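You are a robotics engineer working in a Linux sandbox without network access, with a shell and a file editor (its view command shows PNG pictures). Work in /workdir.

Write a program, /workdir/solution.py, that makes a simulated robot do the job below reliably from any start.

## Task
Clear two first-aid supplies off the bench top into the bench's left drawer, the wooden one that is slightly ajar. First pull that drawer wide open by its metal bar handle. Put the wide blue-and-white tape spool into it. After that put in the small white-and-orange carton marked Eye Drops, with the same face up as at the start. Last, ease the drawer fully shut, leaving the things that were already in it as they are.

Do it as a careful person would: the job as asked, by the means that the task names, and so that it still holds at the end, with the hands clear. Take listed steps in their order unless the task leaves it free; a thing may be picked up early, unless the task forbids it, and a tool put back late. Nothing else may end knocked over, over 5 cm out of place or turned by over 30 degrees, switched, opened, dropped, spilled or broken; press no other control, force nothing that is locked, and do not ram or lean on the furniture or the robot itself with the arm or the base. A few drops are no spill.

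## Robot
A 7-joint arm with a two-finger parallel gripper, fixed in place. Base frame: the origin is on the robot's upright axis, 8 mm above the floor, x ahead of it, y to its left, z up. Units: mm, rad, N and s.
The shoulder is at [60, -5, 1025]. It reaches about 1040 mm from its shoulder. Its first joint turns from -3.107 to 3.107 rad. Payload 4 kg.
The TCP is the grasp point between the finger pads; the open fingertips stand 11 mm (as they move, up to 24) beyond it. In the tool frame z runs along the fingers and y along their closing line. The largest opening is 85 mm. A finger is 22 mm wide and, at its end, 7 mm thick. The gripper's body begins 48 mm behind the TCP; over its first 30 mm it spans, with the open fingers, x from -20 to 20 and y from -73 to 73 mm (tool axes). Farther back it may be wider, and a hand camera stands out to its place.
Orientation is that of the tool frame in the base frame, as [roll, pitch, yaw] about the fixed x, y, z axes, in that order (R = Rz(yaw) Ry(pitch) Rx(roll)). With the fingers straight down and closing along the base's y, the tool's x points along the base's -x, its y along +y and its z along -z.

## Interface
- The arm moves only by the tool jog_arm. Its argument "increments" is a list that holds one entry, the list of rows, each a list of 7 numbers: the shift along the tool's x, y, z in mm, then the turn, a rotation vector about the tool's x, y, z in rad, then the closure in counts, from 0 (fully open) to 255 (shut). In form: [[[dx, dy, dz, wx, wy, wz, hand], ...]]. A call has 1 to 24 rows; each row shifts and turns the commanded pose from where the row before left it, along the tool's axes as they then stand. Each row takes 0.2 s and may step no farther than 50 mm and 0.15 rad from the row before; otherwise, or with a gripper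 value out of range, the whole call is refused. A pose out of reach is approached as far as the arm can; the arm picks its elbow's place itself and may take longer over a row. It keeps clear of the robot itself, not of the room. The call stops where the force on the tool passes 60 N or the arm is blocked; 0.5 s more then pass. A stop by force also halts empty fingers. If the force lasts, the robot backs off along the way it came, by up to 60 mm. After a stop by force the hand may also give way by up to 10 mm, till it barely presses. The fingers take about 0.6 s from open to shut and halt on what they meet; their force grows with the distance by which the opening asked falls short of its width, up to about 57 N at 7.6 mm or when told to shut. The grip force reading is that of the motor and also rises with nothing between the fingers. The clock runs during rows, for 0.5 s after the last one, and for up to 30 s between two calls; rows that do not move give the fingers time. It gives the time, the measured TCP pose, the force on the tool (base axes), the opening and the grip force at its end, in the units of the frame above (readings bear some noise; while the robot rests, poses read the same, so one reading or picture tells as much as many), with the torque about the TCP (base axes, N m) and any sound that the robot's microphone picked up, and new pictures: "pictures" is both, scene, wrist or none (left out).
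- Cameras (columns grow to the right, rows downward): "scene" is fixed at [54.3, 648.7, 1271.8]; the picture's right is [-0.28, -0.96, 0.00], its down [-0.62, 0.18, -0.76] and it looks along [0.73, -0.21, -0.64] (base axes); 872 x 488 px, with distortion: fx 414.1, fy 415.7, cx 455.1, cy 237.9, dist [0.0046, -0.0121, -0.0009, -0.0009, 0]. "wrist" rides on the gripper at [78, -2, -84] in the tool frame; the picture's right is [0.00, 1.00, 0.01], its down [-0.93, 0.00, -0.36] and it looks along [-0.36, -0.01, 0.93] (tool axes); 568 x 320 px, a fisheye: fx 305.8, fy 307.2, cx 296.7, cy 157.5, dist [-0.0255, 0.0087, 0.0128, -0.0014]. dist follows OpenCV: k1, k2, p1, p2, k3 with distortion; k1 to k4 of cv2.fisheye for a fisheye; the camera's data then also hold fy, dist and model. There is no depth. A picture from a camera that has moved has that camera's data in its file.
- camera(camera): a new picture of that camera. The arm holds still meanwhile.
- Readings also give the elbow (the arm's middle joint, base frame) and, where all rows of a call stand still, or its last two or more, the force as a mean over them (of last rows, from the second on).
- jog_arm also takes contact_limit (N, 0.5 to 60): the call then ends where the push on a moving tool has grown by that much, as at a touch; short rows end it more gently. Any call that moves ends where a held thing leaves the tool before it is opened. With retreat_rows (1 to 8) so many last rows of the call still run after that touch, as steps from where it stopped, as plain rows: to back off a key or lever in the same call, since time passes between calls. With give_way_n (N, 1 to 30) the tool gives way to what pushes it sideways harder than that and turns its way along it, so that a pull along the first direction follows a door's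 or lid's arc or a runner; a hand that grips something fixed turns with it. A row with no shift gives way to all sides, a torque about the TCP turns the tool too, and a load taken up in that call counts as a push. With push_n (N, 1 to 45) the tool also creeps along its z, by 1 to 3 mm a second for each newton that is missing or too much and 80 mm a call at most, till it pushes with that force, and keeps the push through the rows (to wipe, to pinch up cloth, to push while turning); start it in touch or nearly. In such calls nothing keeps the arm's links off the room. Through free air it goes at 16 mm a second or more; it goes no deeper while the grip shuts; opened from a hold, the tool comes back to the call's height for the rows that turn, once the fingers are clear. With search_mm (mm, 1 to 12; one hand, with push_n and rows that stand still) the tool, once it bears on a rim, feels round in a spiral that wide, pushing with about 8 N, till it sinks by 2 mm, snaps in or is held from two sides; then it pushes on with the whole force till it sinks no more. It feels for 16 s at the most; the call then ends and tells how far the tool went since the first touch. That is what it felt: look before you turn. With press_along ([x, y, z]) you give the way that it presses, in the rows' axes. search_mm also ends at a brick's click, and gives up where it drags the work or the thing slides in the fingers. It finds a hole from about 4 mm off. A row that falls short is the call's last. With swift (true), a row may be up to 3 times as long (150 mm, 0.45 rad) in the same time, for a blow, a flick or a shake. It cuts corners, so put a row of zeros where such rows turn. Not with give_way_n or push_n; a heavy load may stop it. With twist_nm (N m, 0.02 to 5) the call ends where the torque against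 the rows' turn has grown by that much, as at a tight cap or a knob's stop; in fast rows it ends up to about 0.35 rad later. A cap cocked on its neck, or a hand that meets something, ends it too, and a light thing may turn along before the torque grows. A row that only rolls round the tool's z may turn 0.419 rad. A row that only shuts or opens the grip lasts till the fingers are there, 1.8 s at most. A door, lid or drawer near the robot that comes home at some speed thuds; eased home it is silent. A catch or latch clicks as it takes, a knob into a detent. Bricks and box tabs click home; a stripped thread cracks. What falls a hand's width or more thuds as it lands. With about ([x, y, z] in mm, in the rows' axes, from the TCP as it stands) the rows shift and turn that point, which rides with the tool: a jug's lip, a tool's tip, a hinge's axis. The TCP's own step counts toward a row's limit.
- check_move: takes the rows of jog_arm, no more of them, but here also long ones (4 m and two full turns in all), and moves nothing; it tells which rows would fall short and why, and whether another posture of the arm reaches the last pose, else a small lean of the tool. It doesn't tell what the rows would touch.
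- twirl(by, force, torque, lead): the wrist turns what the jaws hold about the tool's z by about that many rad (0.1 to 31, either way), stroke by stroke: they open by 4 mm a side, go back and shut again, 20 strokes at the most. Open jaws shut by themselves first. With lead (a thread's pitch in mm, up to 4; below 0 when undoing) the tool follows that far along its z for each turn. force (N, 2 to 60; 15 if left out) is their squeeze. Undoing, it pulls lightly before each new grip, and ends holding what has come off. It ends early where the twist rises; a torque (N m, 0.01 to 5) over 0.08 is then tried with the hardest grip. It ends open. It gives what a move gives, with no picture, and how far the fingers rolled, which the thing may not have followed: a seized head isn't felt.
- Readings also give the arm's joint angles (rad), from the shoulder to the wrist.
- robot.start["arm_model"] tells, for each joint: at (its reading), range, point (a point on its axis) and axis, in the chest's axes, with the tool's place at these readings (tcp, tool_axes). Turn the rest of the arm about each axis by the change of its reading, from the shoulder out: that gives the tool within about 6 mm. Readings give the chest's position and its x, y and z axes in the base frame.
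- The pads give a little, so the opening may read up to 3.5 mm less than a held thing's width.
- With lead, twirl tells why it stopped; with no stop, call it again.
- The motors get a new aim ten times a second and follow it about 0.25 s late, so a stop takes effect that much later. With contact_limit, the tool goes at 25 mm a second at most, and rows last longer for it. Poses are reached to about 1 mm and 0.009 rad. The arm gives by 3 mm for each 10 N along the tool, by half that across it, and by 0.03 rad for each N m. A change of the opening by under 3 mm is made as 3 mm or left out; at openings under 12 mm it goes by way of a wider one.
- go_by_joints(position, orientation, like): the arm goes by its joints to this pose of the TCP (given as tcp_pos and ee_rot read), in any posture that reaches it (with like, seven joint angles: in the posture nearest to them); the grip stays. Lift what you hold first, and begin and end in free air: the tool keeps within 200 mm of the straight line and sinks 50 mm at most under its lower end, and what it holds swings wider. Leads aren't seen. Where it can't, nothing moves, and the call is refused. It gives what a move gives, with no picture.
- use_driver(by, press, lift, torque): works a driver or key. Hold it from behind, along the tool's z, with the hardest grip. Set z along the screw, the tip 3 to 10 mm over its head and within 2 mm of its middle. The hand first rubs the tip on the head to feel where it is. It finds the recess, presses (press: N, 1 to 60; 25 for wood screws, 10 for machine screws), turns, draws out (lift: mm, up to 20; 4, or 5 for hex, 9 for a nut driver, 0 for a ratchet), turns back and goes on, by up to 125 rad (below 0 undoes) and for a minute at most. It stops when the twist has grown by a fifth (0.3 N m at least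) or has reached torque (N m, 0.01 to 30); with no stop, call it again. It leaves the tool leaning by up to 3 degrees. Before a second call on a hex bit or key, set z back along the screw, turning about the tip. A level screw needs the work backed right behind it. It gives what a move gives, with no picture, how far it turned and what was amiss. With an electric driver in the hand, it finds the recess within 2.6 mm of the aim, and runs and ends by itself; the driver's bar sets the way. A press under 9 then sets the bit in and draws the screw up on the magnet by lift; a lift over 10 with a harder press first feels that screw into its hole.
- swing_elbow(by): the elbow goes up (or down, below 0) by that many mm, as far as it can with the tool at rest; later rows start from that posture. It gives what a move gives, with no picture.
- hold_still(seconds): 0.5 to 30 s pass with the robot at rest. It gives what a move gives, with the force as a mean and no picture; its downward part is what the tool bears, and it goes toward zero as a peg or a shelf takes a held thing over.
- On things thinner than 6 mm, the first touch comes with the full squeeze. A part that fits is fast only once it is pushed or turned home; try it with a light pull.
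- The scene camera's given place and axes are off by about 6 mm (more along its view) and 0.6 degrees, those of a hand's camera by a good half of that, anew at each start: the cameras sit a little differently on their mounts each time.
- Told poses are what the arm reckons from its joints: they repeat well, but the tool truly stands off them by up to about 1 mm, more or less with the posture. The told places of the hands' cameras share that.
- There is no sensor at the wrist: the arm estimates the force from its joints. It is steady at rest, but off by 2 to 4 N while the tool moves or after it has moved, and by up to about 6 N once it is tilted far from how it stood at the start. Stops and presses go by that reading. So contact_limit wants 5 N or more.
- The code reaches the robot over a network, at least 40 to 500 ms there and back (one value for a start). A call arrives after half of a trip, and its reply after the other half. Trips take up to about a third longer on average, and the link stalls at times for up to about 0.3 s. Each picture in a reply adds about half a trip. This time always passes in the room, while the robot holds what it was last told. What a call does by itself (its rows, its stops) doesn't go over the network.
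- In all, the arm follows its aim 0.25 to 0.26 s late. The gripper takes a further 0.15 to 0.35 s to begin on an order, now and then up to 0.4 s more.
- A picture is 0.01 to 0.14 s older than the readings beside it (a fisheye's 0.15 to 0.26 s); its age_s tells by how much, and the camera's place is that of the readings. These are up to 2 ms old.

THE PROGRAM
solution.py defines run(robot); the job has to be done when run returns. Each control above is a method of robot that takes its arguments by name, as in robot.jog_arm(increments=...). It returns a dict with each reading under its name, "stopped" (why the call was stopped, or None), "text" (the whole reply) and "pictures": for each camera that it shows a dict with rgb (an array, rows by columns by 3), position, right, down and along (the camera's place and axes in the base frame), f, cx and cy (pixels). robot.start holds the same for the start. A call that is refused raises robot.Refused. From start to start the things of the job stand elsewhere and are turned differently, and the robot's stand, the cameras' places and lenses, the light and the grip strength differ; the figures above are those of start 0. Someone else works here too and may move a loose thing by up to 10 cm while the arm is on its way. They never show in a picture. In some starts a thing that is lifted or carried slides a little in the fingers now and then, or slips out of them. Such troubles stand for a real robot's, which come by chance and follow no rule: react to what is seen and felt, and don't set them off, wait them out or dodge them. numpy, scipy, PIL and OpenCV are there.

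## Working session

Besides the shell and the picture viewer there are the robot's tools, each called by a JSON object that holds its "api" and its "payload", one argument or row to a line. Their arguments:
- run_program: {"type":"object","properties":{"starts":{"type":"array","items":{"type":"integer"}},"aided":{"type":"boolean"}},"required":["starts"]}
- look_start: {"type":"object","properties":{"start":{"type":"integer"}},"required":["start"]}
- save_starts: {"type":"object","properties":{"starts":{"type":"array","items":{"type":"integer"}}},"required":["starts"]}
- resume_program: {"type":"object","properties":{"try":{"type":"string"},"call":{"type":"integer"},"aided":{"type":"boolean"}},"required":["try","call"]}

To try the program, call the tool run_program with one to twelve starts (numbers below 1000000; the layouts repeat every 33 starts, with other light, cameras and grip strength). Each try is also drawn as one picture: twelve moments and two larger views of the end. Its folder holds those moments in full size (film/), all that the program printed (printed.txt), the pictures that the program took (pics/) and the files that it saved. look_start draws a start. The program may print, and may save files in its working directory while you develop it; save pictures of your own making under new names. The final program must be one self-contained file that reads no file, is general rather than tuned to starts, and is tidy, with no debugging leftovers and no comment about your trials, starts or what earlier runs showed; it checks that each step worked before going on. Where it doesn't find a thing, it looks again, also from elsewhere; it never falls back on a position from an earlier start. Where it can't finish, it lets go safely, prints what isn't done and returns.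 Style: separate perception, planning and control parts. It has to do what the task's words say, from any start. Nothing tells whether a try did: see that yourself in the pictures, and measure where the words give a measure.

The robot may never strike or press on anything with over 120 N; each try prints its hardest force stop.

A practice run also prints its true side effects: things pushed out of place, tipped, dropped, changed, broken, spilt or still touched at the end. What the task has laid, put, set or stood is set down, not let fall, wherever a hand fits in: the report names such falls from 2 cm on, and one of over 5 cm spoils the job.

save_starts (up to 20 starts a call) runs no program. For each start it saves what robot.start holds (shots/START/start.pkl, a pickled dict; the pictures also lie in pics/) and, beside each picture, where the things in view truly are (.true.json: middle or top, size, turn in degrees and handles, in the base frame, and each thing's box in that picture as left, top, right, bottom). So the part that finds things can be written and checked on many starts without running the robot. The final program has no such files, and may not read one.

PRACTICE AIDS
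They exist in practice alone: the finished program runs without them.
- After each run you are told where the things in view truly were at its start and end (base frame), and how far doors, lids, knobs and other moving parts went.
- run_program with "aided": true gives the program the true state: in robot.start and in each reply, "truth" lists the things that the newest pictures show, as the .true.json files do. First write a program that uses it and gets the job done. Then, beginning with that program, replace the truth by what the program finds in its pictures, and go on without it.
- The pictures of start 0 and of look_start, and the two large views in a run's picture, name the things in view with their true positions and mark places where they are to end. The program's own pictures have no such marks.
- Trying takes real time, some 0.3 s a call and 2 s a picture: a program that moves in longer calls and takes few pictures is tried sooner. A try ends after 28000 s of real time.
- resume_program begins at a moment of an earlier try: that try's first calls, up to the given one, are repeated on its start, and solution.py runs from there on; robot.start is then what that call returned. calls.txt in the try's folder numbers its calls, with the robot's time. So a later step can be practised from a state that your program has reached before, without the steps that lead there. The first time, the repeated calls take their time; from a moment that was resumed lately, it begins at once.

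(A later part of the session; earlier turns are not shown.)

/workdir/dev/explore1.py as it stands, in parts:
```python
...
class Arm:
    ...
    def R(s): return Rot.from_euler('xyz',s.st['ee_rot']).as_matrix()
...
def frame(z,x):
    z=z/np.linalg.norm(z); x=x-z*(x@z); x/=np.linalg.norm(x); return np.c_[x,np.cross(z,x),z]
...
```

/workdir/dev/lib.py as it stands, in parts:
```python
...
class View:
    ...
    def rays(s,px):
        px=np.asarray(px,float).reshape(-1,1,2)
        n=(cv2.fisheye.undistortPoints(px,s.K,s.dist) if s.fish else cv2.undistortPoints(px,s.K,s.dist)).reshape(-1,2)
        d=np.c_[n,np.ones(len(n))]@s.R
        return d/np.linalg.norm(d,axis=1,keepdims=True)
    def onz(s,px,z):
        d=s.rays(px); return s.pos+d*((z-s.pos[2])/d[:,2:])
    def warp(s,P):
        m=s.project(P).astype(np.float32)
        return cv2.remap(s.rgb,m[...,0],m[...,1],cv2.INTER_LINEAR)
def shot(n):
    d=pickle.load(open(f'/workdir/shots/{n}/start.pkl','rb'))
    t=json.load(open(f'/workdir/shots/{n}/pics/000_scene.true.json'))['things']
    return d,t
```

{"api": "run_program", "payload": {
  "starts": [0],
  "aided": true
}}

```text
start 0: the program ran to its end; ended at 68 s after 37 calls; force stops 0; side effects: none; picture: runs/003_start0/film.png
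truly, at the start (base frame, mm): left bench drawer middle [784.0, 359.0, 591.0], slid to 37.5 (shut 0.0, open 309.0); tape spool middle [717.0, 484.0, 734.0], turned -112.0 degrees; eye drop carton middle [781.0, 95.0, 736.0], turned -146.0 degrees
truly, at the end (base frame, mm): left bench drawer middle [512.0, 363.0, 591.0], slid to 309.5 (shut 0.0, open 309.0); tape spool middle [717.0, 484.0, 734.0], turned -112.0 degrees; left drawer of the bench top [564.0, 362.0, 562.0], turned -91.0 degrees; eye drop carton middle [781.0, 95.0, 736.0], turned -146.0 degrees; ear drop carton middle [437.0, 362.0, 576.0], turned -74.0 degrees; nose drop carton middle [527.0, 366.0, 576.0], turned -104.0 degrees; box of plasters middle [449.0, 229.0, 575.0], turned -99.0 degrees; narrow tablet strip middle [442.0, 483.0, 564.0], turned -85.0 degrees; burn gel carton middle [592.0, 358.0, 576.0], turned -123.0 degrees; narrow tablet strip middle [556.0, 470.0, 564.0], turned 88.0 degrees; gauze roll middle [441.0, 569.0, 574.0]; box of plasters middle [599.0, 244.0, 575.0], turned -92.0 degrees; gauze roll middle [504.0, 566.0, 573.0]; tube cap middle [433.0, 141.0, 572.0], turned -88.0 degrees; antiseptic cream tube middle [469.0, 143.0, 567.0], turned -88.0 degrees; tube cap middle [574.0, 144.0, 572.0], turned -95.0 degrees
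truly, parts that move: left bench drawer slides from 0 (shut) to 309 (open) mm: 37.5 at the start, 37.5 to 309.5 on the way, 309.5 at the end
w 85.2 0.0 q [ 1.2   0.52  0.26  1.83 -2.71 -0.61  1.8 ] None
    err [0.29 1.1  0.3 ] [-0.42  0.21  0.21]
[{'name': 'left bench drawer', 'centre': [512.0, 363.0, 591.0], 'handles': [[317.0, 365.0, 616.0]], 'moves': 'slides', 'axis': [-1.0, 0.01, 0.0], 'now': 309.5, 'shut_open': [0.0, 309.0]}, {'name': 'tape spool', 'centre': [717.0, 484.0, 734.0], 'size': [34.0, 34.0, 25.0], 'yaw': -112.0, 'tilt': 0, 'foot_top_z': [722.0, 747.0]}, {'name': 'left drawer of the bench', 'top': [564.0, 362.0, 562.0], 'size': [558.0, 375.0], 'yaw': -91.0}, {'name': 'eye drop carton', 'centre': [781.0, 95.0, 736.0], 'size': [53.0, 31.0, 28.0], 'yaw': -146.0, 'tilt': 0, 'foot_top_z': [722.0, 750.0]}, {'name': 'ear drop carton', 'centre': [437.0, 362.0, 576.0], 'size': [63.0, 31.0, 28.0], 'yaw': -74.0, 'tilt': 0, 'foot_top_z': [562.0, 590.0]}, {'name': 'nose drop carton', 'centre': [527.0, 366.0, 576.0], 'size': [63.0, 31.0, 28.0], 'yaw': -104.0, 'tilt': 0, 'foot_top_z': [562.0, 590.0]}, {'name': 'box of plasters', 'centre': [449.0, 229.0, 575.0], 'size': [66.0, 26.0, 92.0], 'yaw': -99.0, 'tilt': 90, 'foot_top_z': [562.0, 587.0]}, {'name': 'narrow tablet strip', 'centre': [442.0, 483.0, 564.0], 'size': [39.0, 87.0, 4.0], 'yaw': -85.0, 'tilt': 0, 'foot_top_z': [562.0, 566.0]}, {'name': 'burn gel carton', 'centre': [592.0, 358.0, 576.0], 'size': [63.0, 31.0, 28.0], 'yaw': -123.0, 'tilt': 0, 'foot_top_z': [562.0, 590.0]}, {'name': 'narrow tablet strip', 'centre': [556.0, 470.0, 564.0], 'size': [39.0, 87.0, 4.0], 'yaw': 88.0, 'tilt': 180, 'foot_top_z': [562.0, 566.0]}, {'name': 'gauze roll', 'centre': [441.0, 569.0, 574.0], 'corners': [[452.0, 541.0, 580.0],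 [452.0, 597.0, 576.0], [428.0, 598.0, 569.0], [429.0, 542.0, 569.0]], 'top_z': 587.0}, {'name': 'box of plasters', 'centre': [599.0, 244.0, 575.0], 'size': [66.0, 26.0, 92.0], 'yaw': -92.0, 'tilt': 90, 'foot_top_z': [562.0, 587.0]}, {'name': 'gauze roll', 'centre': [504.0, 566.0, 573.0], 'corners': [[515.0, 597.0, 577.0], [490.0, 599.0, 570.0], [488.0, 542.0, 573.0], [513.0, 540.0, 578.0]], 'top_z': 587.0}, {'name': 'tube cap', 'centre': [433.0, 141.0, 572.0], 'size': [12.0, 12.0, 11.0], 'yaw': -88.0, 'tilt': 83, 'foot_top_z': [565.0, 578.0]}, {'name': 'antiseptic cream tube', 'centre': [469.0, 143.0, 567.0], 'size': [22.0, 15.0, 76.0], 'yaw': -88.0, 'tilt': 83, 'foot_top_z': [554.0, 580.0]}, {'name': 'tube cap', 'centre': [574.0, 144.0, 572.0], 'size': [12.0, 12.0, 11.0], 'yaw': -95.0, 'tilt': 83, 'foot_top_z': [565.0, 578.0]}]
```

```bash
cd /workdir/runs/003_start0 && ls . pics film && cut -c1-330 printed.txt | head -120
```

```text
.:
calls.txt
film
film.png
log.pkl
pics
printed.txt
solution.py

film:
00_0s.png
01_11s.png
02_17s.png
03_24s.png
04_33s.png
05_42s.png
06_43s.png
07_56s.png
08_56s.png
09_61s.png
10_68s.png
11_68s.png

pics:
000_scene.json
000_scene.png
000_wrist.json
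000_wrist.png
003_wrist.json
003_wrist.png
004_scene.json
004_scene.png
015_wrist.json
015_wrist.png
017_wrist.json
017_wrist.png
020_wrist.json
020_wrist.png
021_scene.json
021_scene.png
023_wrist.json
023_wrist.png
027_wrist.json
027_wrist.png
028_scene.json
028_scene.png
030_wrist.json
030_wrist.png
037_scene.json
037_scene.png
045_wrist.json
045_wrist.png
046_scene.json
046_scene.png
[{'name': 'left bench drawer', 'centre': [784.0, 359.0, 591.0], 'handles': [[589.0, 362.0, 616.0]], 'moves': 'slides', 'axis': [-1.0, 0.01, 0.0], 'now': 37.5, 'shut_open': [0.0, 309.0]}, {'name': 'tape spool', 'centre': [717.0, 484.0, 734.0], 'size': [34.0, 34.0, 25.0], 'yaw': -112.0, 'tilt': 0, 'foot_top_z': [722.0, 747.0]}, {'
joints t 10.6 [489.2, 363.5, 1001.7] F [-1.0, -2.1, -0.9] M [0.19, -0.15, 0.27] w 85.2 0.0 q [ 1.34  0.47  0.62  1.61  0.16  0.78 -0.92] None
time_s: 10.6
tcp_pos: [489.2, 363.5, 1001.7]
ee_rot: [3.138, -0.522, -0.005]
ft_force: [-1.0, -2.1, -0.9]
wrist_torque: [0.19, -0.15, 0.27]
grip_width: 85.2
grip_force: 0.0
joint angles: [1.339, 0.468, 0.618, 1.613, 0.164, 0.784, -0.922]
elbow: [111.1, 186.0, 1398.9]
chest position: [-0.1, 0.0, 1024.8]
chest axes: [[1.0, 0.0, 0.0], [0.0, 1.0, 0.0], [0.0, 0.0, 1.0]]
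dict_keys(['stopped', 'text', 'taken', 'truth', 'pictures']) taken
grip 50 t 13.0 [489.3, 363.4, 1001.6] F [-1.0, -2.1, -0.8] M [0.19, -0.16, 0.27] w 68.5 0.1 q [ 1.34  0.47  0.62  1.61  0.16  0.78 -0.92] None
grip 100 t 14.4 [489.3, 363.4, 1001.6] F [-1.0, -2.1, -0.8] M [0.18, -0.15, 0.26] w 52.4 0.1 q [ 1.34  0.47  0.62  1.61  0.16  0.78 -0.92] None
grip 150 t 15.8 [489.2, 363.4, 1001.6] F [-0.9, -2.1, -0.8] M [0.18, -0.13, 0.27] w 35.3 0.1 q [ 1.34  0.47  0.62  1.61  0.16  0.78 -0.92] None
grip 200 t 17.3 [489.3, 363.4, 1001.6] F [-1.0, -2.1, -0.8] M [0.18, -0.16, 0.27] w 18.3 0.0 q [ 1.34  0.47  0.62  1.61  0.16  0.78 -0.92] None
grip 230 t 18.7 [489.2, 363.4, 1001.6] F [-0.9, -2.1, -0.8] M [0.19, -0.15, 0.27] w 8.4 0.1 q [ 1.34  0.47  0.62  1.61  0.16  0.78 -0.92] None
grip 255 t 19.9 [489.2, 363.4, 1001.6] F [-0.9, -2.1, -0.8] M [0.2, -0.14, 0.28] w 0.0 45.5 q [ 1.34  0.47  0.62  1.61  0.16  0.78 -0.92] None
grip 0 t 21.7 [489.2, 363.4, 1001.6] F [-0.9, -2.1, -0.8] M [0.18, -0.14, 0.27] w 85.2 0.1 q [ 1.34  0.47  0.62  1.61  0.16  0.78 -0.92] None
time_s: 21.7
tcp_pos: [489.2, 363.4, 1001.6]
ee_rot: [3.136, -0.522, -0.004]
ft_force: [-0.9, -2.1, -0.8]
mean force: [-0.95, -2.09, -0.78]
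wrist_torque: [0.18, -0.14, 0.27]
grip_width: 85.2
grip_force: 0.1
joint angles: [1.337, 0.468, 0.618, 1.613, 0.164, 0.784, -0.922]
elbow: [111.1, 186.0, 1398.9]
joints allow a turn about the tool's z of: [3.142, -4.538]
chest position: [-0.1, 0.0, 1024.8]
chest axes: [[1.0, 0.0, 0.0], [0.0, 1.0, 0.0], [0.0, 0.0, 1.0]]
s2 t 23.5 [637.6, 261.3, 1002.8] F [-1.4, -1.9, -0.1] M [0.1, 0.03, 0.3] w 85.2 0.1 q [ 0.86  0.54  0.5   1.46 -0.02  0.72 -0.48] None
    err [-0.4  -0.21  0.8 ] [ 0.21 -0.03  0.2 ]
h50 t 27.7 [460.7, 362.9, 768.4] F [-1.6, -1.4, 0.3] M [0.1, 0.04, 0.39] w 85.2 0.0 q [ 1.57  0.99  0.77  1.98  0.63  0.04 -0.25] None
    err [ 0.25 -0.39 -0.81] [-0.08 -0.07  0.08]
h20 t 33.4 [476.3, 362.9, 656.8] F [-1.4, -1.8, 0.3] M [0.06, 0.1, 0.63] w 85.2 0.0 q [ 1.78  1.63  0.7   1.81 -1.52 -0.49  1.28] None
    err [ 0.06 -0.23 -0.24] [ 0.12 -0.01 -0.24]
h35 t 35.9 [531.9, 362.3, 656.4] F [-1.3, -2.4, -1.1] M [0.07, -0.08, 0.4] w 85.2 0.2 q [ 1.49  1.41  0.65  1.82 -0.98 -0.37  1.11] None
    err [ 0.24 -0.27  0.25] [-0.1   0.13  0.26]
grip 140 t 38.4 [531.6, 362.7, 656.1] F [-1.5, -2.3, -1.1] M [0.02, -0.11, 0.49] w 38.4 0.2 q [ 1.49  1.41  0.65  1.81 -0.98 -0.37  1.11] None
in t 42.0 [589.3, 362.4, 615.9] F [-1.2, -2.5, -0.1] M [0.04, 0.12, 0.56] w 38.4 0.1 q [ 1.37  1.52  0.67  1.64 -0.95 -0.34  1.11] None
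    err [ 0.3  0.4 -0.1] [-0.11 -0.05  0.03]
grip 255 t 44.5 [589.0, 362.6, 615.9] F [-1.0, -2.7, -0.2] M [0.26, 0.16, 1.05] w 9.3 56.4 q [ 1.37  1.52  0.67  1.64 -0.95 -0.34  1.11] None
pull1 t 47.2 [496.7, 363.8, 616.2] F [11.6, 1.8, -0.4] M [-0.48, 0.07, -0.02] w 9.3 56.3 q [ 1.54  1.5   0.59  1.82 -1.01 -0.45  1.03] None
    err [7.7 0.2 0.3] [-0.62  1.53 -0.01]
time_s: 47.2
tcp_pos: [496.7, 363.8, 616.2]
ee_rot: [2.169, -0.017, 1.586]
ft_force: [11.6, 1.8, -0.4]
wrist_torque: [-0.48, 0.07, -0.02]
grip_width: 9.3
grip_force: 56.3
joint angles: [1.545, 1.497, 0.593, 1.82, -1.007, -0.452, 1.03]
elbow: [78.0, 420.0, 1052.1]
joints allow a turn about the tool's z of: [5.76, -4.014]
chest position: [0.2, 0.1, 1024.8]
chest axes: [[1.0, 0.0, -0.0003], [0.0, 1.0, -0.0001], [0.0003, 0.0001, 1.0]]
tilt t 48.9 [496.0, 363.7, 617.5] F [7.3, 0.4, 0.3] M [-0.33, 0.1, 0.06] w 9.3 56.6 q [ 1.29  1.26  0.5   1.78 -0.71 -0.15  1.1 ] None
    err [-0.7 -0.1  1.3] [-0.27  0.15 -0.12]
pull2 t 51.8 [357.5, 365.4, 617.5] F [12.2, 1.0, -2.5] M [0.48, 0.0, 0.75] w 9.3 56.5 q [ 1.61  1.25  0.48  1.99 -0.86 -0.21  0.96] None
    err [1.49 0.3  0.  ] [0.17 0.25 0.04]
pull3 t 56.0 [315.9, 365.8, 617.8] F [0.9, 1.3, -0.3] M [0.08, -0.1, 0.37] w 9.3 56.6 q [ 1.57  1.2   0.28  2.02 -1.23 -0.38  1.3 ] stopped in row 12: the force on the tool changed by as much as was asked; the commanded pose now lies on the row's line, as far along as the tool got
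    err [58.4 -0.6  0.3] [-0.11  0.03 -0.05]
time_s: 56.0
tcp_pos: [315.9, 365.8, 617.8]
ee_rot: [2.527, -0.005, 1.567]
ft_force: [0.9, 1.3, -0.3]
wrist_torque: [0.08, -0.1, 0.37]
grip_width: 9.3
grip_force: 56.6
joint angles: [1.571, 1.201, 0.279, 2.021, -1.225, -0.375, 1.304]
elbow: [65.9, 393.1, 1175.1]
joints allow a turn about the tool's z of: [5.236, -3.84]
chest position: [-0.1, 0.1, 1024.8]
chest axes: [[1.0, 0.0, 0.0], [0.0, 1.0, -0.0001], [0.0, 0.0001, 1.0]]
stopped in row 12: the force on the tool changed by as much as was asked; the commanded pose now lies on the row's line, as far along as the tool got
grip 140 t 57.9 [315.1, 363.5, 617.5] F [-1.9, -3.2, -1.2] M [0.37, 0.16, 0.22] w 38.4 0.1 q [ 1.55  1.19  0.26  2.03 -1.19 -0.38  1.28] None
back t 59.3 [280.4, 365.3, 666.6] F [-0.9, -2.9, -1.7] M [0.27, -0.09, 0.29] w 38.8 0.0 q [ 1.7   1.07  0.35  2.1  -1.44 -0.3   1.48] None
    err [-0.29  1.46 -0.05] [ 0.    0.08 -0.01]
grip 0 t 61.3 [280.7, 365.2, 666.3] F [-1.0, -2.8, -1.6] M [0.27, -0.1, 0.29] w 85.2 0.1 q [ 1.7   1.07  0.35  2.1  -1.45 -0.3   1.48] None
up t 63.5 [279.7, 365.2, 872.7] F [-0.2, -1.4, -1.5] M [0.17, 0.06, 0.13] w 85.2 0.1 q [ 1.49  0.49  0.06  2.09 -2.18 -0.71  2.47] None
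    err [-1.   0.   0.7] [0.06 0.09 0.06]
look t 67.2 [419.3, 364.8, 892.3] F [-0.7, -1.1, -1.1] M [0.08, -0.03, 0.14] w 85.2 0.0 q [ 1.2   0.52  0.26  1.83 -2.71 -0.61  1.8 ] None
    err [0.29 1.1  0.3 ] [-0.42  0.21  0.21]
[{'name': 'left bench drawer', 'centre': [512.0, 363.0, 591.0], 'handles': [[317.0, 365.0, 616.0]], 'moves': 'slides', 'axis': [-1.0, 0.01, 0.0], 'now': 309.5, 'shut_open': [0.0, 309.0]}, {'name': 'tape spool', 'centre': [717.0, 484.0, 734.0], 'size': [34.0, 34.0, 25.0], 'yaw': -112.0, 'tilt': 0, 'foot_top_z': [722.0, 747.0]}, {
```

View /workdir/runs/003_start0/film.png

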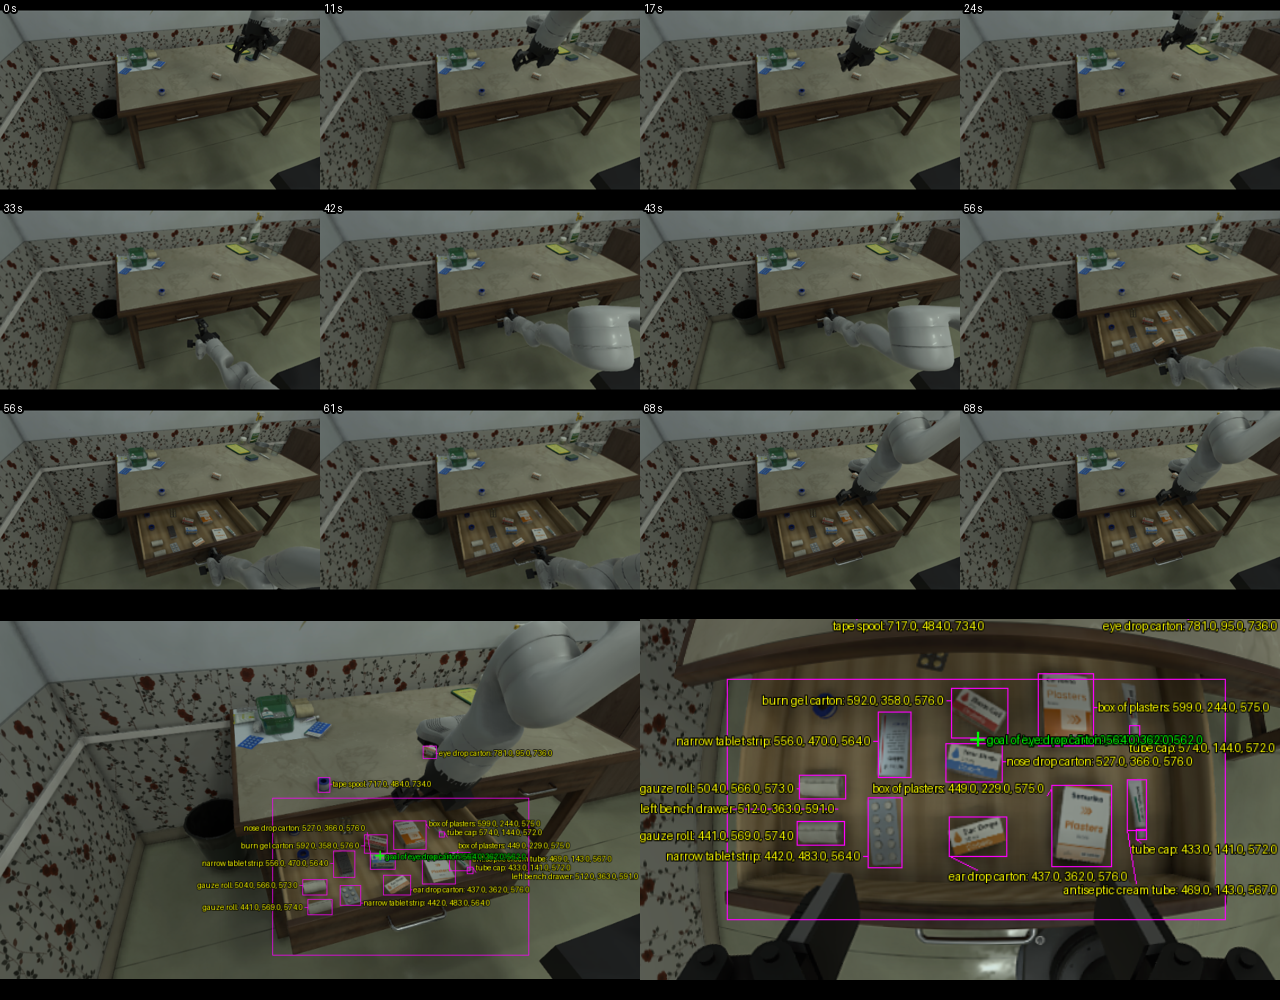

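```bash
cd /workdir/dev && cat >> lib.py <<'EOF'
def mosaic(ims,cols,path,scale=1):
    h=max(i.shape[0] for i in ims); w=max(i.shape[1] for i in ims); rows=-(-len(ims)//cols)
    M=np.zeros((rows*h,cols*w,3),np.uint8)
    for k,i in enumerate(ims):
        if i.ndim==2: i=np.dstack([i]*3)
        M[k//cols*h:k//cols*h+i.shape[0],k%cols*w:k%cols*w+i.shape[1]]=np.clip(i,0,255)
    if scale!=1: M=cv2.resize(M,None,fx=scale,fy=scale,interpolation=cv2.INTER_AREA if scale<1 else cv2.INTER_CUBIC)
    cv2.imwrite('/workdir/pics/'+path,M[...,::-1])
EOF
python3 -c "
from lib import *
L=pickle.load(open('../runs/003_start0/log.pkl','rb'))
mosaic([l[1]['rgb']*1.4 for l in L if l[1]['model']=='fisheye'],2,'a.png',1.3)
"; cat ../runs/003_start0/calls.txt | cut -c1-150 | head -12
```

```text
1 10.6 s go_by_joints
2 10.9 s camera
3 11.4 s camera
4 13.0 s jog_arm
5 14.4 s jog_arm
6 15.8 s jog_arm
7 17.3 s jog_arm
8 18.7 s jog_arm
9 19.9 s jog_arm
10 21.7 s jog_arm
11 23.5 s jog_arm
12 23.8 s camera
```

View /workdir/pics/a.png

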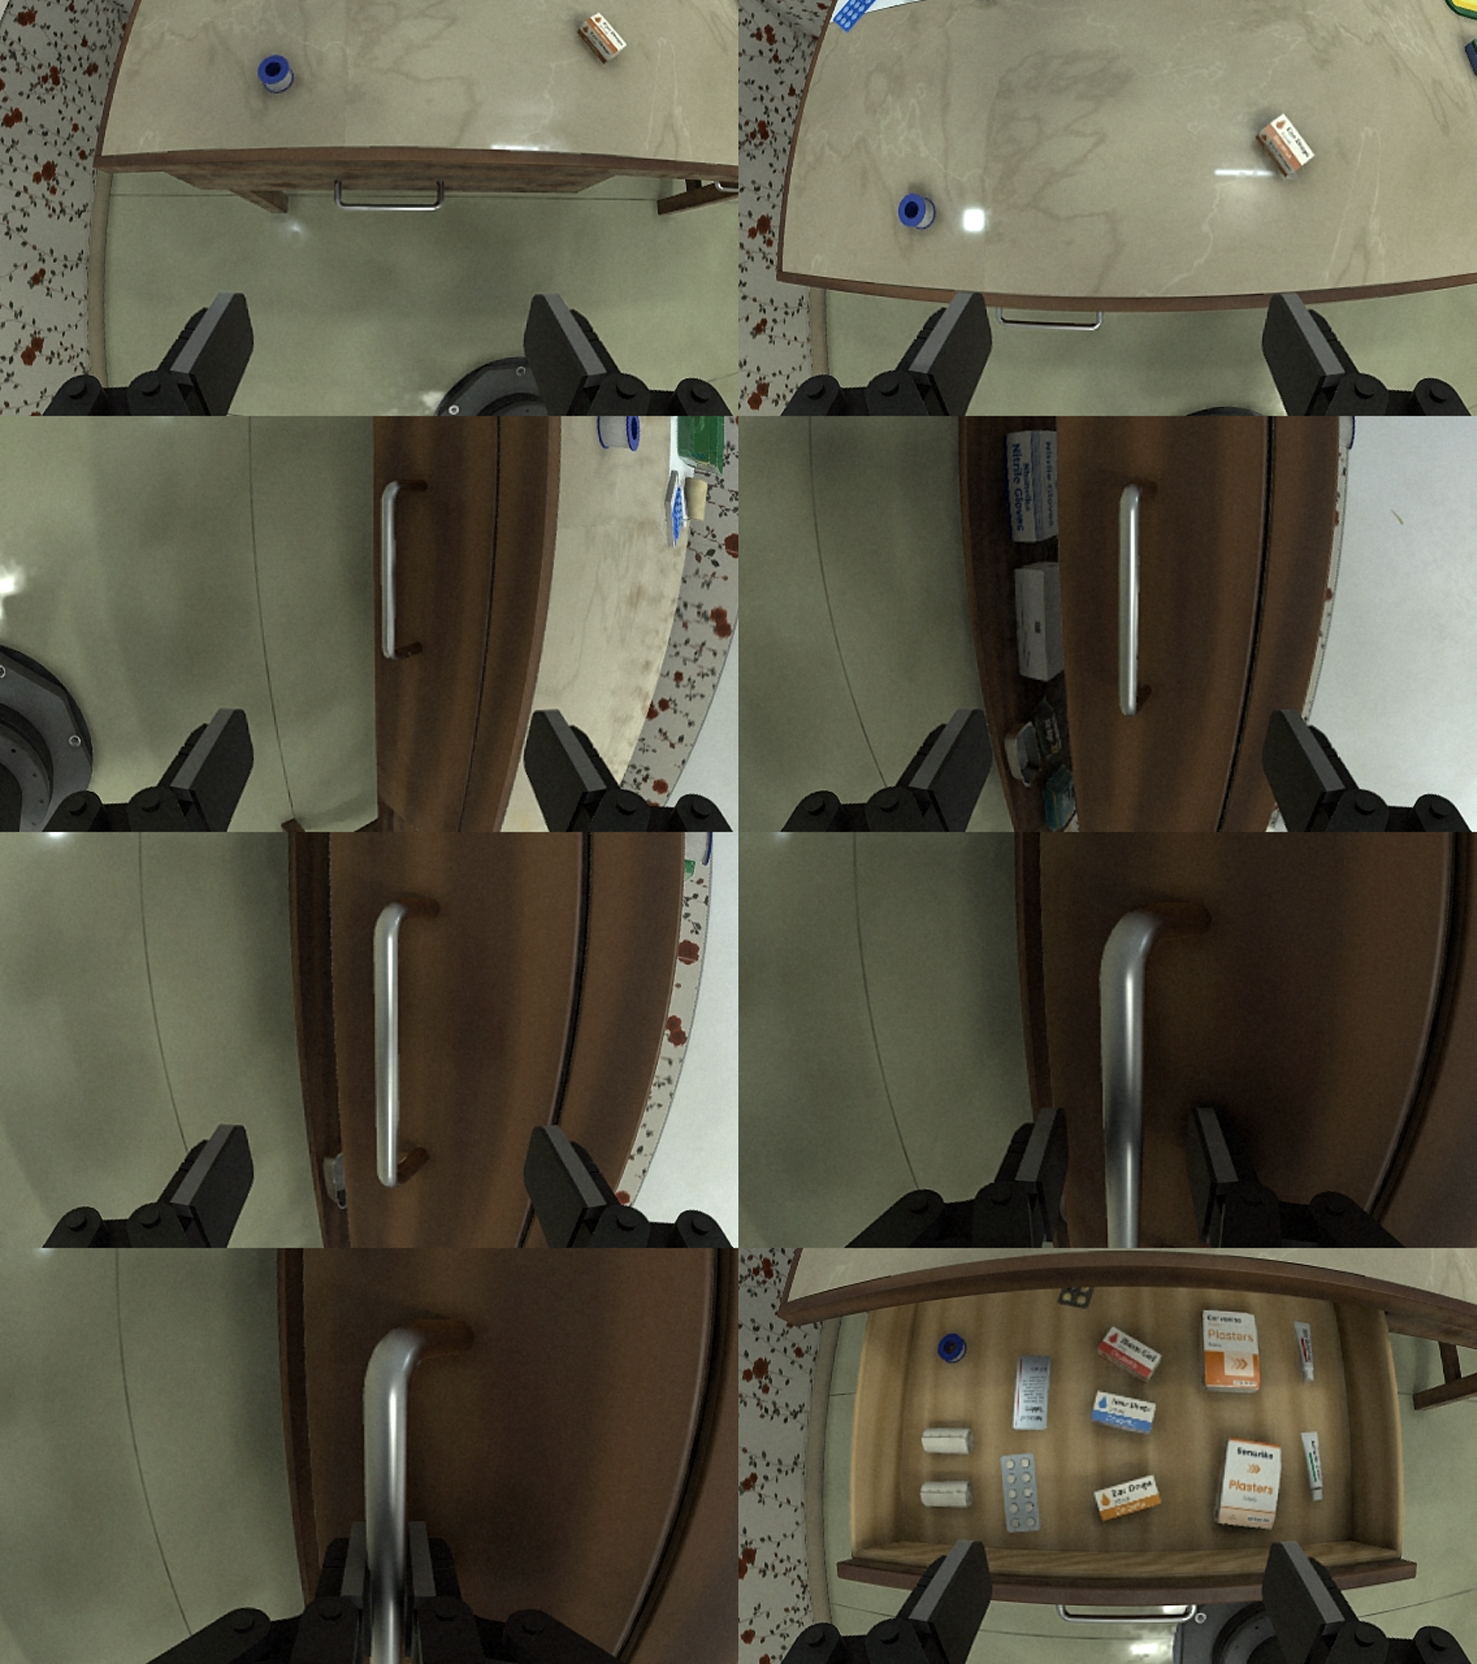

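```bash
cd /workdir/dev && python3 -c "
from lib import *
L=pickle.load(open('../runs/003_start0/log.pkl','rb'))
V={l[0]:View(l[1]) for l in L if l[1]['model']=='fisheye'}
h=np.array([589,362,616.]); inn=np.array([1,-.011,0]); left=np.array([.011,1,0])
def tri(obs):
    A=[];b=[]
    for tag,px in obs:
        v=V[tag]; d=v.rays([np.array(px)/1.3])[0]; d2=np.array([d@inn,d[2]]); n=np.array([-d2[1],d2[0]]); n/=np.linalg.norm(n)
        A.append(n); b.append(n@[(v.pos-h)@inn,(v.pos-h)[2]])
    x=np.linalg.lstsq(A,b,rcond=None)[0]; return x,np.array(A)@x-b
print('bar',tri([('s1',(390,206)),('h50',(389,570-416)),('h20',(1129-738,600-416)),('h35',(387,1040-832))]))
print('marble',tri([('s1',(390,147)),('s2',(1100-738,297)),('h50',(555,570-416))]))
print('rim out',tri([('s2',(1100-738,310)),('h50',(543,570-416)),('h20',(1328-738,600-416)),('h35',(674,1000-832))]))
print('gap',tri([('h50',(494,570-416)),('h20',(1266-738,600-416)),('h35',(580,1000-832))]))
print('bottom',tri([('s1',(390,193)),('h50',(375,570-416)),('h20',(1059-738,600-416)),('h35',(332,1000-832))]))
print('post foot',tri([('s1',(338,183)),('h50',(422,485-416)),('h20',(1150-738,490-416)),('h35',(432,908-832))]))
v=V['drawer']
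for px in [(1120,1262),(1120,1252),(1120,1287),(1120,1550),(1120,1575),(1120,1590),(1120,1603)]:
    p=(np.array(px)-[738,1248])/1.3
    print(px,[round(((v.onz([p],z)[0]-h)@inn)) for z in (722,690,670,650,562)])
for px in [(852,1450),(897,1450),(1357,1450),(1403,1450),(838,1563),(1416,1565)]:
    p=(np.array(px)-[738,1248])/1.3
    print(px,[round(((v.onz([p],z)[0]-h)@left)) for z in (722,690,670,650,562)])
ims=[]
for s,plane in ((20,'x'),(22,'x'),(8,'y'),(23,'y')):
    d,t=shot(s); v=View(d['pictures']['scene']); R=Rot.from_euler('xyz',d['ee_rot']).as_matrix()
    a,z=np.meshgrid(np.arange(-120,120,.6),np.arange(-260,40,.6))
    P=np.stack([a,0*a,z] if plane=='x' else [0*a,a,z],-1)@R.T+d['tcp_pos']
    im=(255*(v.warp(P)/255.)**.6).astype(np.uint8)
    for g in range(-100,101,50): im[:,int((g+120)/.6)]=(255,255,0)
    for g in range(-250,1,50): im[int((g+260)/.6)]=(255,255,0)
    ims.append(im)
mosaic(ims,4,'a.png',0.8)
"
```

```text
bar (array([ 2.9, -3.4]), array([-1. ,  1.4, -1.3,  0.6]))
marble (array([ 47.6, 106.2]), array([-0.3,  0.2,  0.1]))
rim out (array([ 33.1, 107.3]), array([-1.4,  2.4, -1.2, -1. ]))
gap (array([27.8, 71. ]), array([-0.2, -0.6,  0.8]))
bottom (array([ 32.7, -63.2]), array([ 0.6, -1.4,  0.6,  0.4]))
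post foot (array([32.5, -0.3]), array([-0.4,  1. , -0.3, -0.4]))
(1120, 1262) [39, 59, 71, 84, 138]
(1120, 1252) [49, 70, 83, 96, 154]
(1120, 1287) [15, 32, 43, 54, 101]
(1120, 1550) [-182, -188, -191, -194, -209]
(1120, 1575) [-200, -208, -213, -217, -238]
(1120, 1590) [-212, -220, -226, -231, -256]
(1120, 1603) [-222, -232, -238, -244, -271]
(852, 1450) [234, 261, 278, 294, 368]
(897, 1450) [184, 205, 218, 231, 289]
(1357, 1450) [-185, -207, -220, -233, -292]
(1403, 1450) [-237, -265, -282, -299, -374]
(838, 1563) [254, 283, 301, 319, 399]
(1416, 1565) [-256, -285, -304, -322, -403]
```

View /workdir/pics/a.png

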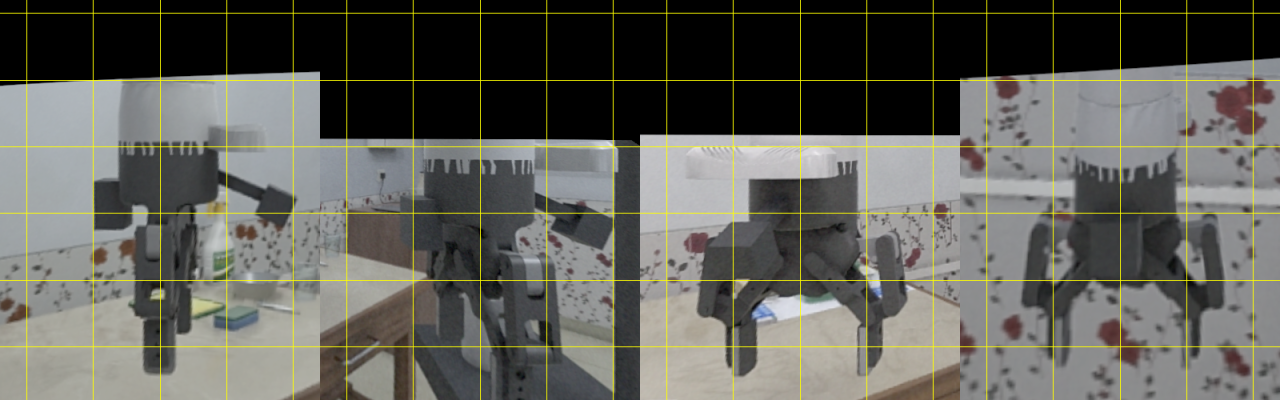

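```bash
cd /workdir/dev && cat > p0_head.py <<'EOF'
"""Puts the tape spool and the eye drop carton into the bench's left drawer.

The file has four parts: geometry, perception (pictures to positions), planning
(positions to poses) and control (poses to calls, and the job itself).
Lengths are in mm, angles in rad, forces in N.
"""
from dataclasses import dataclass, replace

import cv2
import numpy as np
from scipy import ndimage, optimize
from scipy.spatial.transform import Rotation

UP = np.array([0.0, 0.0, 1.0])
DEG = np.pi / 180

SHOULDER = np.array([60.0, 0.0, 1025.0])
WRIST_TO_TCP = 309.5
WRIST_REACH = (275.0, 718.0)
FULL_OPENING = 85.0
PAD_HALF_WIDTH = 11.0
PAD_THICKNESS = 7.5
PAD_LENGTH = 38.0


class Failure(Exception):
    """A step of the job could not be done."""


# ---------------------------------------------------------------------------
# Geometry
# ---------------------------------------------------------------------------

def unit(vector):
    vector = np.asarray(vector, float)
    return vector / np.linalg.norm(vector, axis=-1, keepdims=True)


def level(angle):
    """The horizontal unit vector with this bearing."""
    return np.array([np.cos(angle), np.sin(angle), 0.0])


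def bearing(vector):
    return float(np.arctan2(vector[1], vector[0]))


def wrap(angle, period=2 * np.pi):
    return (angle + period / 2) % period - period / 2


def at_height(point, z):
    return np.array([point[0], point[1], z], float)


def tool_axes(heading, lean):
    """Fingers down, leaning forward along `heading`, which is also the camera's side."""
    z = level(heading) * np.sin(lean) - UP * np.cos(lean)
    x = level(heading) * np.cos(lean) + UP * np.sin(lean)
    return np.column_stack([x, np.cross(z, x), z])


def fingertip(opening):
    """How far the fingertips stand beyond the TCP; they swing on 57 mm links."""
    return float(np.sqrt(57.0 ** 2 - (opening / 2 - 5.0) ** 2) - 32.0)


def finger_boxes(opening):
    """Pads and finger links as ((x0, x1), (y0, y1), (z0, z1)) in the tool frame."""
    tip, half = fingertip(opening), opening / 2
    root = tip - PAD_LENGTH
    boxes = []
    for side in (-1, 1):
        boxes.append(((-PAD_HALF_WIDTH, PAD_HALF_WIDTH),
                      (side * half, side * (half + PAD_THICKNESS)), (root, tip)))
        boxes.append(((-20, 20), (side * half, side * (half + 32)), (root - 30, root)))
    return boxes


def box_corners(box):
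    return np.array([[x, y, z] for x in box[0] for y in box[1] for z in box[2]], float)


def sample(image, pixels):
    """Bilinear values of an image at (column, row) positions."""
    where = [pixels[..., 1], pixels[..., 0]]
    if image.ndim == 2:
        return ndimage.map_coordinates(image, where, order=1, mode="nearest")
    return np.stack([sample(image[..., c], pixels) for c in range(image.shape[2])], -1)


def blur(image, sigma):
    return cv2.GaussianBlur(image.astype(np.float32), (0, 0), sigma)


def disc(radius):
    return cv2.getStructuringElement(cv2.MORPH_ELLIPSE, (2 * radius + 1,) * 2)


class View:
    """A picture with its camera model; `hidden` marks where the fingers cover it."""

    def __init__(self, picture):
        self.rgb = np.asarray(picture["rgb"], np.float32)
        self.position = np.array(picture["position"], float)
        self.axes = np.array([picture[k] for k in ("right", "down", "along")], float)
        self.focal = np.array([picture["f"], picture.get("fy", picture["f"])], float)
        self.centre = np.array([picture["cx"], picture["cy"]], float)
        self.fisheye = picture.get("model") == "fisheye"
        self.dist = np.array(picture.get("dist", np.zeros(5)), float)
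        self.hidden = np.zeros(self.rgb.shape[:2], np.uint8)
        self.log = np.log(blur(self.rgb, 0.6) + 6.0)

    def project(self, points):
        """Pixels of base-frame points; those that the lens can't show land far outside."""
        x, y, z = np.moveaxis((np.asarray(points, float) - self.position) @ self.axes.T, -1, 0)
        k, radius = self.dist, np.hypot(x, y) + 1e-9
        angle = np.arctan2(radius, z)
        if self.fisheye:
            gain = angle * np.polyval([k[3], k[2], k[1], k[0], 1], angle ** 2) / radius
            flat, shown = np.stack([x * gain, y * gain], -1), angle < 1.4
        else:
            gain = np.tan(np.minimum(angle, 1.0)) / radius
            a, b = x * gain, y * gain
            r2 = a * a + b * b
            gain = np.polyval([k[4], k[1], k[0], 1], r2)
            flat = np.stack([a * gain + 2 * k[2] * a * b + k[3] * (r2 + 2 * a * a),
                             b * gain + 2 * k[3] * a * b + k[2] * (r2 + 2 * b * b)], -1)
            shown = angle < 1.0
        return np.where(np.asarray(shown)[..., None], flat * self.focal + self.centre, -1e4)

    def rays(self, pixels):
        """Unit directions in the base frame of a list of pixels."""
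        flat = ((np.asarray(pixels, float) - self.centre) / self.focal).reshape(-1, 1, 2)
        undistort = cv2.fisheye.undistortPoints if self.fisheye else cv2.undistortPoints
        flat = undistort(flat, np.eye(3), self.dist).reshape(-1, 2)
        return unit(np.column_stack([flat, np.ones(len(flat))]) @ self.axes)

    def hide(self, corners, margin=7):
        """Marks the picture of a convex body as hidden."""
        pixels = self.project(corners)
        pixels = pixels[pixels[:, 0] > -5e3]
        if len(pixels) >= 3:
            outline = cv2.convexHull(np.round(pixels).astype(np.int32))
            cv2.fillConvexPoly(self.hidden, outline, 1)
            cv2.polylines(self.hidden, [outline], True, 1, 2 * margin + 1)

    def shows(self, pixels):
        rows, columns = self.hidden.shape
        u, v = np.round(pixels[..., 0]).astype(int), np.round(pixels[..., 1]).astype(int)
        inside = (u >= 2) & (u < columns - 2) & (v >= 2) & (v < rows - 2)
        return inside & (self.hidden[np.clip(v, 0, rows - 1), np.clip(u, 0, columns - 1)] == 0)

    def rectify(self, points):
        """The log colours at a grid of points, and which of them are in sight."""
        pixels = self.project(points).astype(np.float32)
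        colours = cv2.remap(self.log, pixels[..., 0], pixels[..., 1], cv2.INTER_LINEAR,
                            borderMode=cv2.BORDER_REPLICATE)
        return colours, self.shows(pixels)


@dataclass
class Bench:
    """The bench's frame: depth counts inward from the stone top's front edge, side to the left."""
    yaw: float
    offset: float
    top: float

    @property
    def inward(self):
        return level(self.yaw)

    @property
    def left(self):
        return level(self.yaw + np.pi / 2)

    def point(self, depth, side, height=0.0):
        depth, side, height = (np.asarray(v, float)[..., None] for v in (depth, side, height))
        return (self.offset + depth) * self.inward + side * self.left + (self.top + height) * UP

    def depth(self, points):
        return np.asarray(points) @ self.inward - self.offset

    def side(self, points):
        return np.asarray(points) @ self.left


EOF
cat > p1_bench.py <<'EOF'
# ---------------------------------------------------------------------------
# Perception: the bench and its handle
# ---------------------------------------------------------------------------

def rim_edges(view):
    """Points where dark wood meets something pale.

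    Returns for each its horizontal run per unit of drop below the camera, and the
    bearing from the wood to the pale side if the edge is a level one.
    """
    light = blur(view.log[..., 1:].mean(-1), 0.9)
    gradient = np.stack(np.gradient(light)[::-1], -1)
    strength = np.linalg.norm(gradient, axis=-1)
    rows, columns = np.nonzero(strength > 0.04)
    pixels = np.column_stack([columns, rows]).astype(float)
    across = unit(gradient[rows, columns])
    before, here, after = (sample(strength, pixels + k * across) for k in (-1, 0, 1))
    shift = 0.5 * (before - after) / np.minimum(before - 2 * here + after, -1e-9)
    pixels += across * np.clip(shift, -1, 1)[:, None]
    redness = blur(view.log[..., 0] - view.log[..., 1], 1.2)
    dark, pale = pixels - 3.5 * across, pixels + 3.5 * across
    keep = ((here >= before) & (here > after) & view.shows(dark) & view.shows(pale)
            & (sample(redness, dark) - sample(redness, pale) > 0.04)
            & (sample(light, pale) - sample(light, dark) > 0.2))
    if not keep.any():
        return np.zeros((0, 2)), np.zeros(0)
    pixels, across = pixels[keep], across[keep]
    rays = view.rays(pixels)
    normal = np.cross(rays, view.rays(pixels + across[:, ::-1] * [1, -1]))
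    normal *= np.sign(np.sum(normal * view.rays(pixels + across), 1))[:, None]
    down = rays[:, 2] < -0.12
    return rays[down, :2] / -rays[down, 2:], np.arctan2(normal[down, 1], normal[down, 0])


def guess_benches(views):
    """Likely front edges of the bench, best first, by voting over bearing, distance and height."""
    edges = [rim_edges(view) for view in views]
    tops = np.arange(570.0, 900.0, 8.0)
    bins = np.arange(200.0, 1000.0, 6.0)
    found = []
    for yaw in np.arange(-135, 135.1, 0.75) * DEG:
        inward, votes = level(yaw)[:2], np.zeros((len(tops), len(bins)))
        for view, (runs, facing) in zip(views, edges):
            slopes = np.sort(runs[np.abs(wrap(facing - yaw)) < 14 * DEG] @ inward)
            drop = np.maximum(view.position[2] - tops, 1.0)[:, None]
            ahead = bins - view.position[:2] @ inward
            slack = 0.008 * (drop ** 2 + ahead ** 2) / drop + 3.0
            votes += np.sqrt(np.searchsorted(slopes, (ahead + slack) / drop)
                             - np.searchsorted(slopes, (ahead - slack) / drop))
        rows, columns = np.nonzero(votes >= 0.98 * votes.max())
        middle = len(rows) // 2
        found.append((votes.max(), Bench(yaw, bins[columns[middle]], tops[rows[middle]])))
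    benches = []
    for votes, bench in sorted(found, key=lambda entry: -entry[0]):
        if votes > 10 and all(abs(wrap(bench.yaw - other.yaw)) > 25 * DEG for other in benches):
            benches.append(bench)
    return benches[:3]


def edge_points(view, edges, bench, slack):
    """The runs and places of those edge points that lie on the bench's front edge."""
    runs, facing = edges
    drop = view.position[2] - bench.top
    points = view.position + np.column_stack([runs, -np.ones(len(runs))]) * drop
    slant = np.hypot(drop, bench.depth(view.position)) / drop
    keep = (np.abs(wrap(facing - bench.yaw)) < 20 * DEG) & (np.abs(bench.depth(points)) < slack * slant)
    return runs[keep], points[keep]


def left_end(views, bench, slack):
    """The side coordinate up to which the front edge can be followed to the left."""
    sides = np.concatenate([bench.side(edge_points(view, rim_edges(view), bench, slack)[1])
                            for view in views])
    counts, limits = np.histogram(sides, np.arange(-1600, 1600, 20.0))
    solid = ndimage.binary_opening(counts >= 2, np.ones(4))
    if not solid.any():
        raise Failure("the bench's front edge is not in sight")
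    return float(limits[np.nonzero(solid)[0][-1] + 1])


def fit_bench(views):
    """The bench's frame from hand camera views that see its edge at different angles, or None."""
    guesses = guess_benches(views)
    if not guesses:
        return None
    bench, edges = guesses[0], [rim_edges(view) for view in views]
    for slack in (10.0, 5.0, 3.0):
        runs = [edge_points(view, edge, bench, slack)[0] for view, edge in zip(views, edges)]
        if sum(len(run) > 60 for run in runs) < 2:
            return None

        def misses(x):
            return np.concatenate([
                (view.position[:2] + run * (view.position[2] - x[2])) @ level(x[0])[:2] - x[1]
                for view, run in zip(views, runs)])

        bench = Bench(*optimize.least_squares(misses, [bench.yaw, bench.offset, bench.top],
                                              loss="cauchy", x_scale=[0.003, 1, 1]).x)
    return bench


EOF
cat > t_edge.py <<'EOF'
import time
from lib import shot
exec(open('p0_head.py').read()+open('p1_bench.py').read())
for s in range(40):
    d,t=shot(s); t0=time.time()
    views=[View(p) for p in d['pictures'].values()]
    B=guess_benches(views); b=B[0]
    h=np.array(t[0]['handles'][0]); yaw=bearing(-np.array(t[0]['axis']))
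    print(s,len(B),'dyaw %.1f dtop %.0f hdepth %.0f end %.0f  %.1fs'%(wrap(b.yaw-yaw)/DEG,b.top-t[1]['foot_top_z'][0],b.depth(h),left_end(views,b,14)-b.side(h),time.time()-t0))
EOF
python3 t_edge.py
```

```text
0 3 dyaw -0.2 dtop 8 hdepth -36 end 370  0.3s
1 3 dyaw -0.0 dtop -4 hdepth -41 end 352  0.3s
2 3 dyaw 0.6 dtop 11 hdepth -41 end 413  0.3s
3 1 dyaw 1.2 dtop -3 hdepth -45 end 372  0.2s
4 3 dyaw -0.6 dtop -8 hdepth -48 end 376  0.2s
5 3 dyaw 0.2 dtop 2 hdepth -42 end 384  0.2s
6 3 dyaw -0.2 dtop 26 hdepth -12 end 358  0.2s
7 3 dyaw -0.6 dtop 19 hdepth -47 end 393  0.2s
8 3 dyaw -0.5 dtop -41 hdepth -100 end 468  0.3s
9 3 dyaw 0.4 dtop -14 hdepth -58 end 465  0.2s
10 3 dyaw -0.9 dtop -15 hdepth -52 end 392  0.2s
11 1 dyaw 0.2 dtop -8 hdepth -46 end 394  0.2s
12 3 dyaw -0.0 dtop -103 hdepth -211 end 193  0.2s
13 3 dyaw 0.0 dtop -7 hdepth -47 end 401  0.2s
14 3 dyaw 0.0 dtop 10 hdepth -44 end 393  0.2s
15 3 dyaw 0.6 dtop -12 hdepth -62 end 420  0.2s
16 3 dyaw -0.5 dtop 3 hdepth -41 end 398  0.3s
17 3 dyaw -0.1 dtop -12 hdepth -51 end 378  0.2s
18 3 dyaw 0.6 dtop 21 hdepth -14 end 331  0.2s
19 2 dyaw 0.1 dtop -27 hdepth -56 end 428  0.2s
20 2 dyaw 1.6 dtop 11 hdepth -31 end 298  0.2s
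21 3 dyaw -0.2 dtop -2 hdepth -55 end 405  0.2s
22 3 dyaw -0.8 dtop 59 hdepth 39 end 299  0.2s
23 3 dyaw -0.5 dtop -12 hdepth -61 end 420  0.2s
24 3 dyaw 0.3 dtop 51 hdepth -11 end 385  0.2s
25 3 dyaw -0.4 dtop -11 hdepth -62 end 388  0.3s
26 3 dyaw -1.0 dtop -9 hdepth -46 end 358  0.2s
27 3 dyaw -0.3 dtop 16 hdepth -36 end 363  0.2s
28 3 dyaw -0.1 dtop -11 hdepth -56 end 395  0.2s
29 2 dyaw -0.7 dtop -4 hdepth -50 end 419  0.2s
30 2 dyaw 0.1 dtop 17 hdepth -21 end 363  0.2s
31 3 dyaw 0.9 dtop 4 hdepth -48 end 417  0.2s
32 2 dyaw -0.1 dtop -1 hdepth -38 end 385  0.2s
33 3 dyaw -0.2 dtop -8 hdepth -42 end 370  0.2s
34 3 dyaw -0.0 dtop 4 hdepth -47 end 112  0.2s
35 3 dyaw 0.6 dtop 19 hdepth -35 end 393  0.2s
36 1 dyaw -0.3 dtop 45 hdepth 11 end 337  0.2s
37 3 dyaw -0.6 dtop -16 hdepth -54 end 376  0.2s
38 3 dyaw -0.5 dtop 26 hdepth -16 end 360  0.2s
39 3 dyaw 0.5 dtop 26 hdepth -31 end 384  0.2s
```

```bash
cd /workdir && ls -la . dev runs
```

```text
.:
total 32
drwxr-xr-x  7 agent agent 4096 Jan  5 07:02 .
drwxr-xr-x 22 root  root  4096 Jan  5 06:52 ..
drwxr-xr-x  2 agent agent 4096 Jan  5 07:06 dev
drwxr-xr-x  2 agent agent 4096 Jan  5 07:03 pics
drwxr-xr-x  3 agent agent 4096 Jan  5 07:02 runs
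drwxr-xr-x 42 agent agent 4096 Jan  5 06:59 shots
-rw-r--r--  1 agent agent 3563 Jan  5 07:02 solution.py
drwxr-xr-x  3 agent agent 4096 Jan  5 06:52 start0

dev:
total 36
drwxr-xr-x 2 agent agent 4096 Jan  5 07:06 .
drwxr-xr-x 7 agent agent 4096 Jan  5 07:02 ..
-rw-r--r-- 1 agent agent 3563 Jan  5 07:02 explore1.py
-rw-r--r-- 1 agent agent 2272 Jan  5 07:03 lib.py
-rw-r--r-- 1 agent agent 6974 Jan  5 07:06 p0_head.py
-rw-r--r-- 1 agent agent 4918 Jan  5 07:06 p1_bench.py
-rw-r--r-- 1 agent agent  481 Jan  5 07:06 t_edge.py

runs:
total 12
drwxr-xr-x 3 agent agent 4096 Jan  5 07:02 .
drwxr-xr-x 7 agent agent 4096 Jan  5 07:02 ..
drwxr-xr-x 4 agent agent 4096 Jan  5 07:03 003_start0
```

```bash
cd /workdir/dev && cat > t_fing.py <<'EOF'
from lib import shot, mosaic
exec(open('p0_head.py').read())
ims=[]
for s in (1,2,5,15,17,19):
    d,t=shot(s); v=View(d['pictures']['wrist']); R=Rotation.from_euler('xyz',d['ee_rot']).as_matrix()
    im=cv2.resize((255*(v.rgb/255)**.6).astype(np.uint8),None,fx=2,fy=2,interpolation=cv2.INTER_CUBIC)
    for b in finger_boxes(85):
        c=box_corners(b); px=v.project(c@R.T+d['tcp_pos'])*2+.5
        for i in range(8):
            for j in (1,2,4):
                if not i&j and px[i,0]>-5e3 and px[i|j,0]>-5e3: cv2.line(im,tuple(px[i].astype(int)),tuple(px[i|j].astype(int)),(255,255,0),1)
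    ims.append(im[370:,60:1076])
mosaic(ims,2,'a.png',0.8)
EOF
python3 t_fing.py
```

```text
(no output)
```

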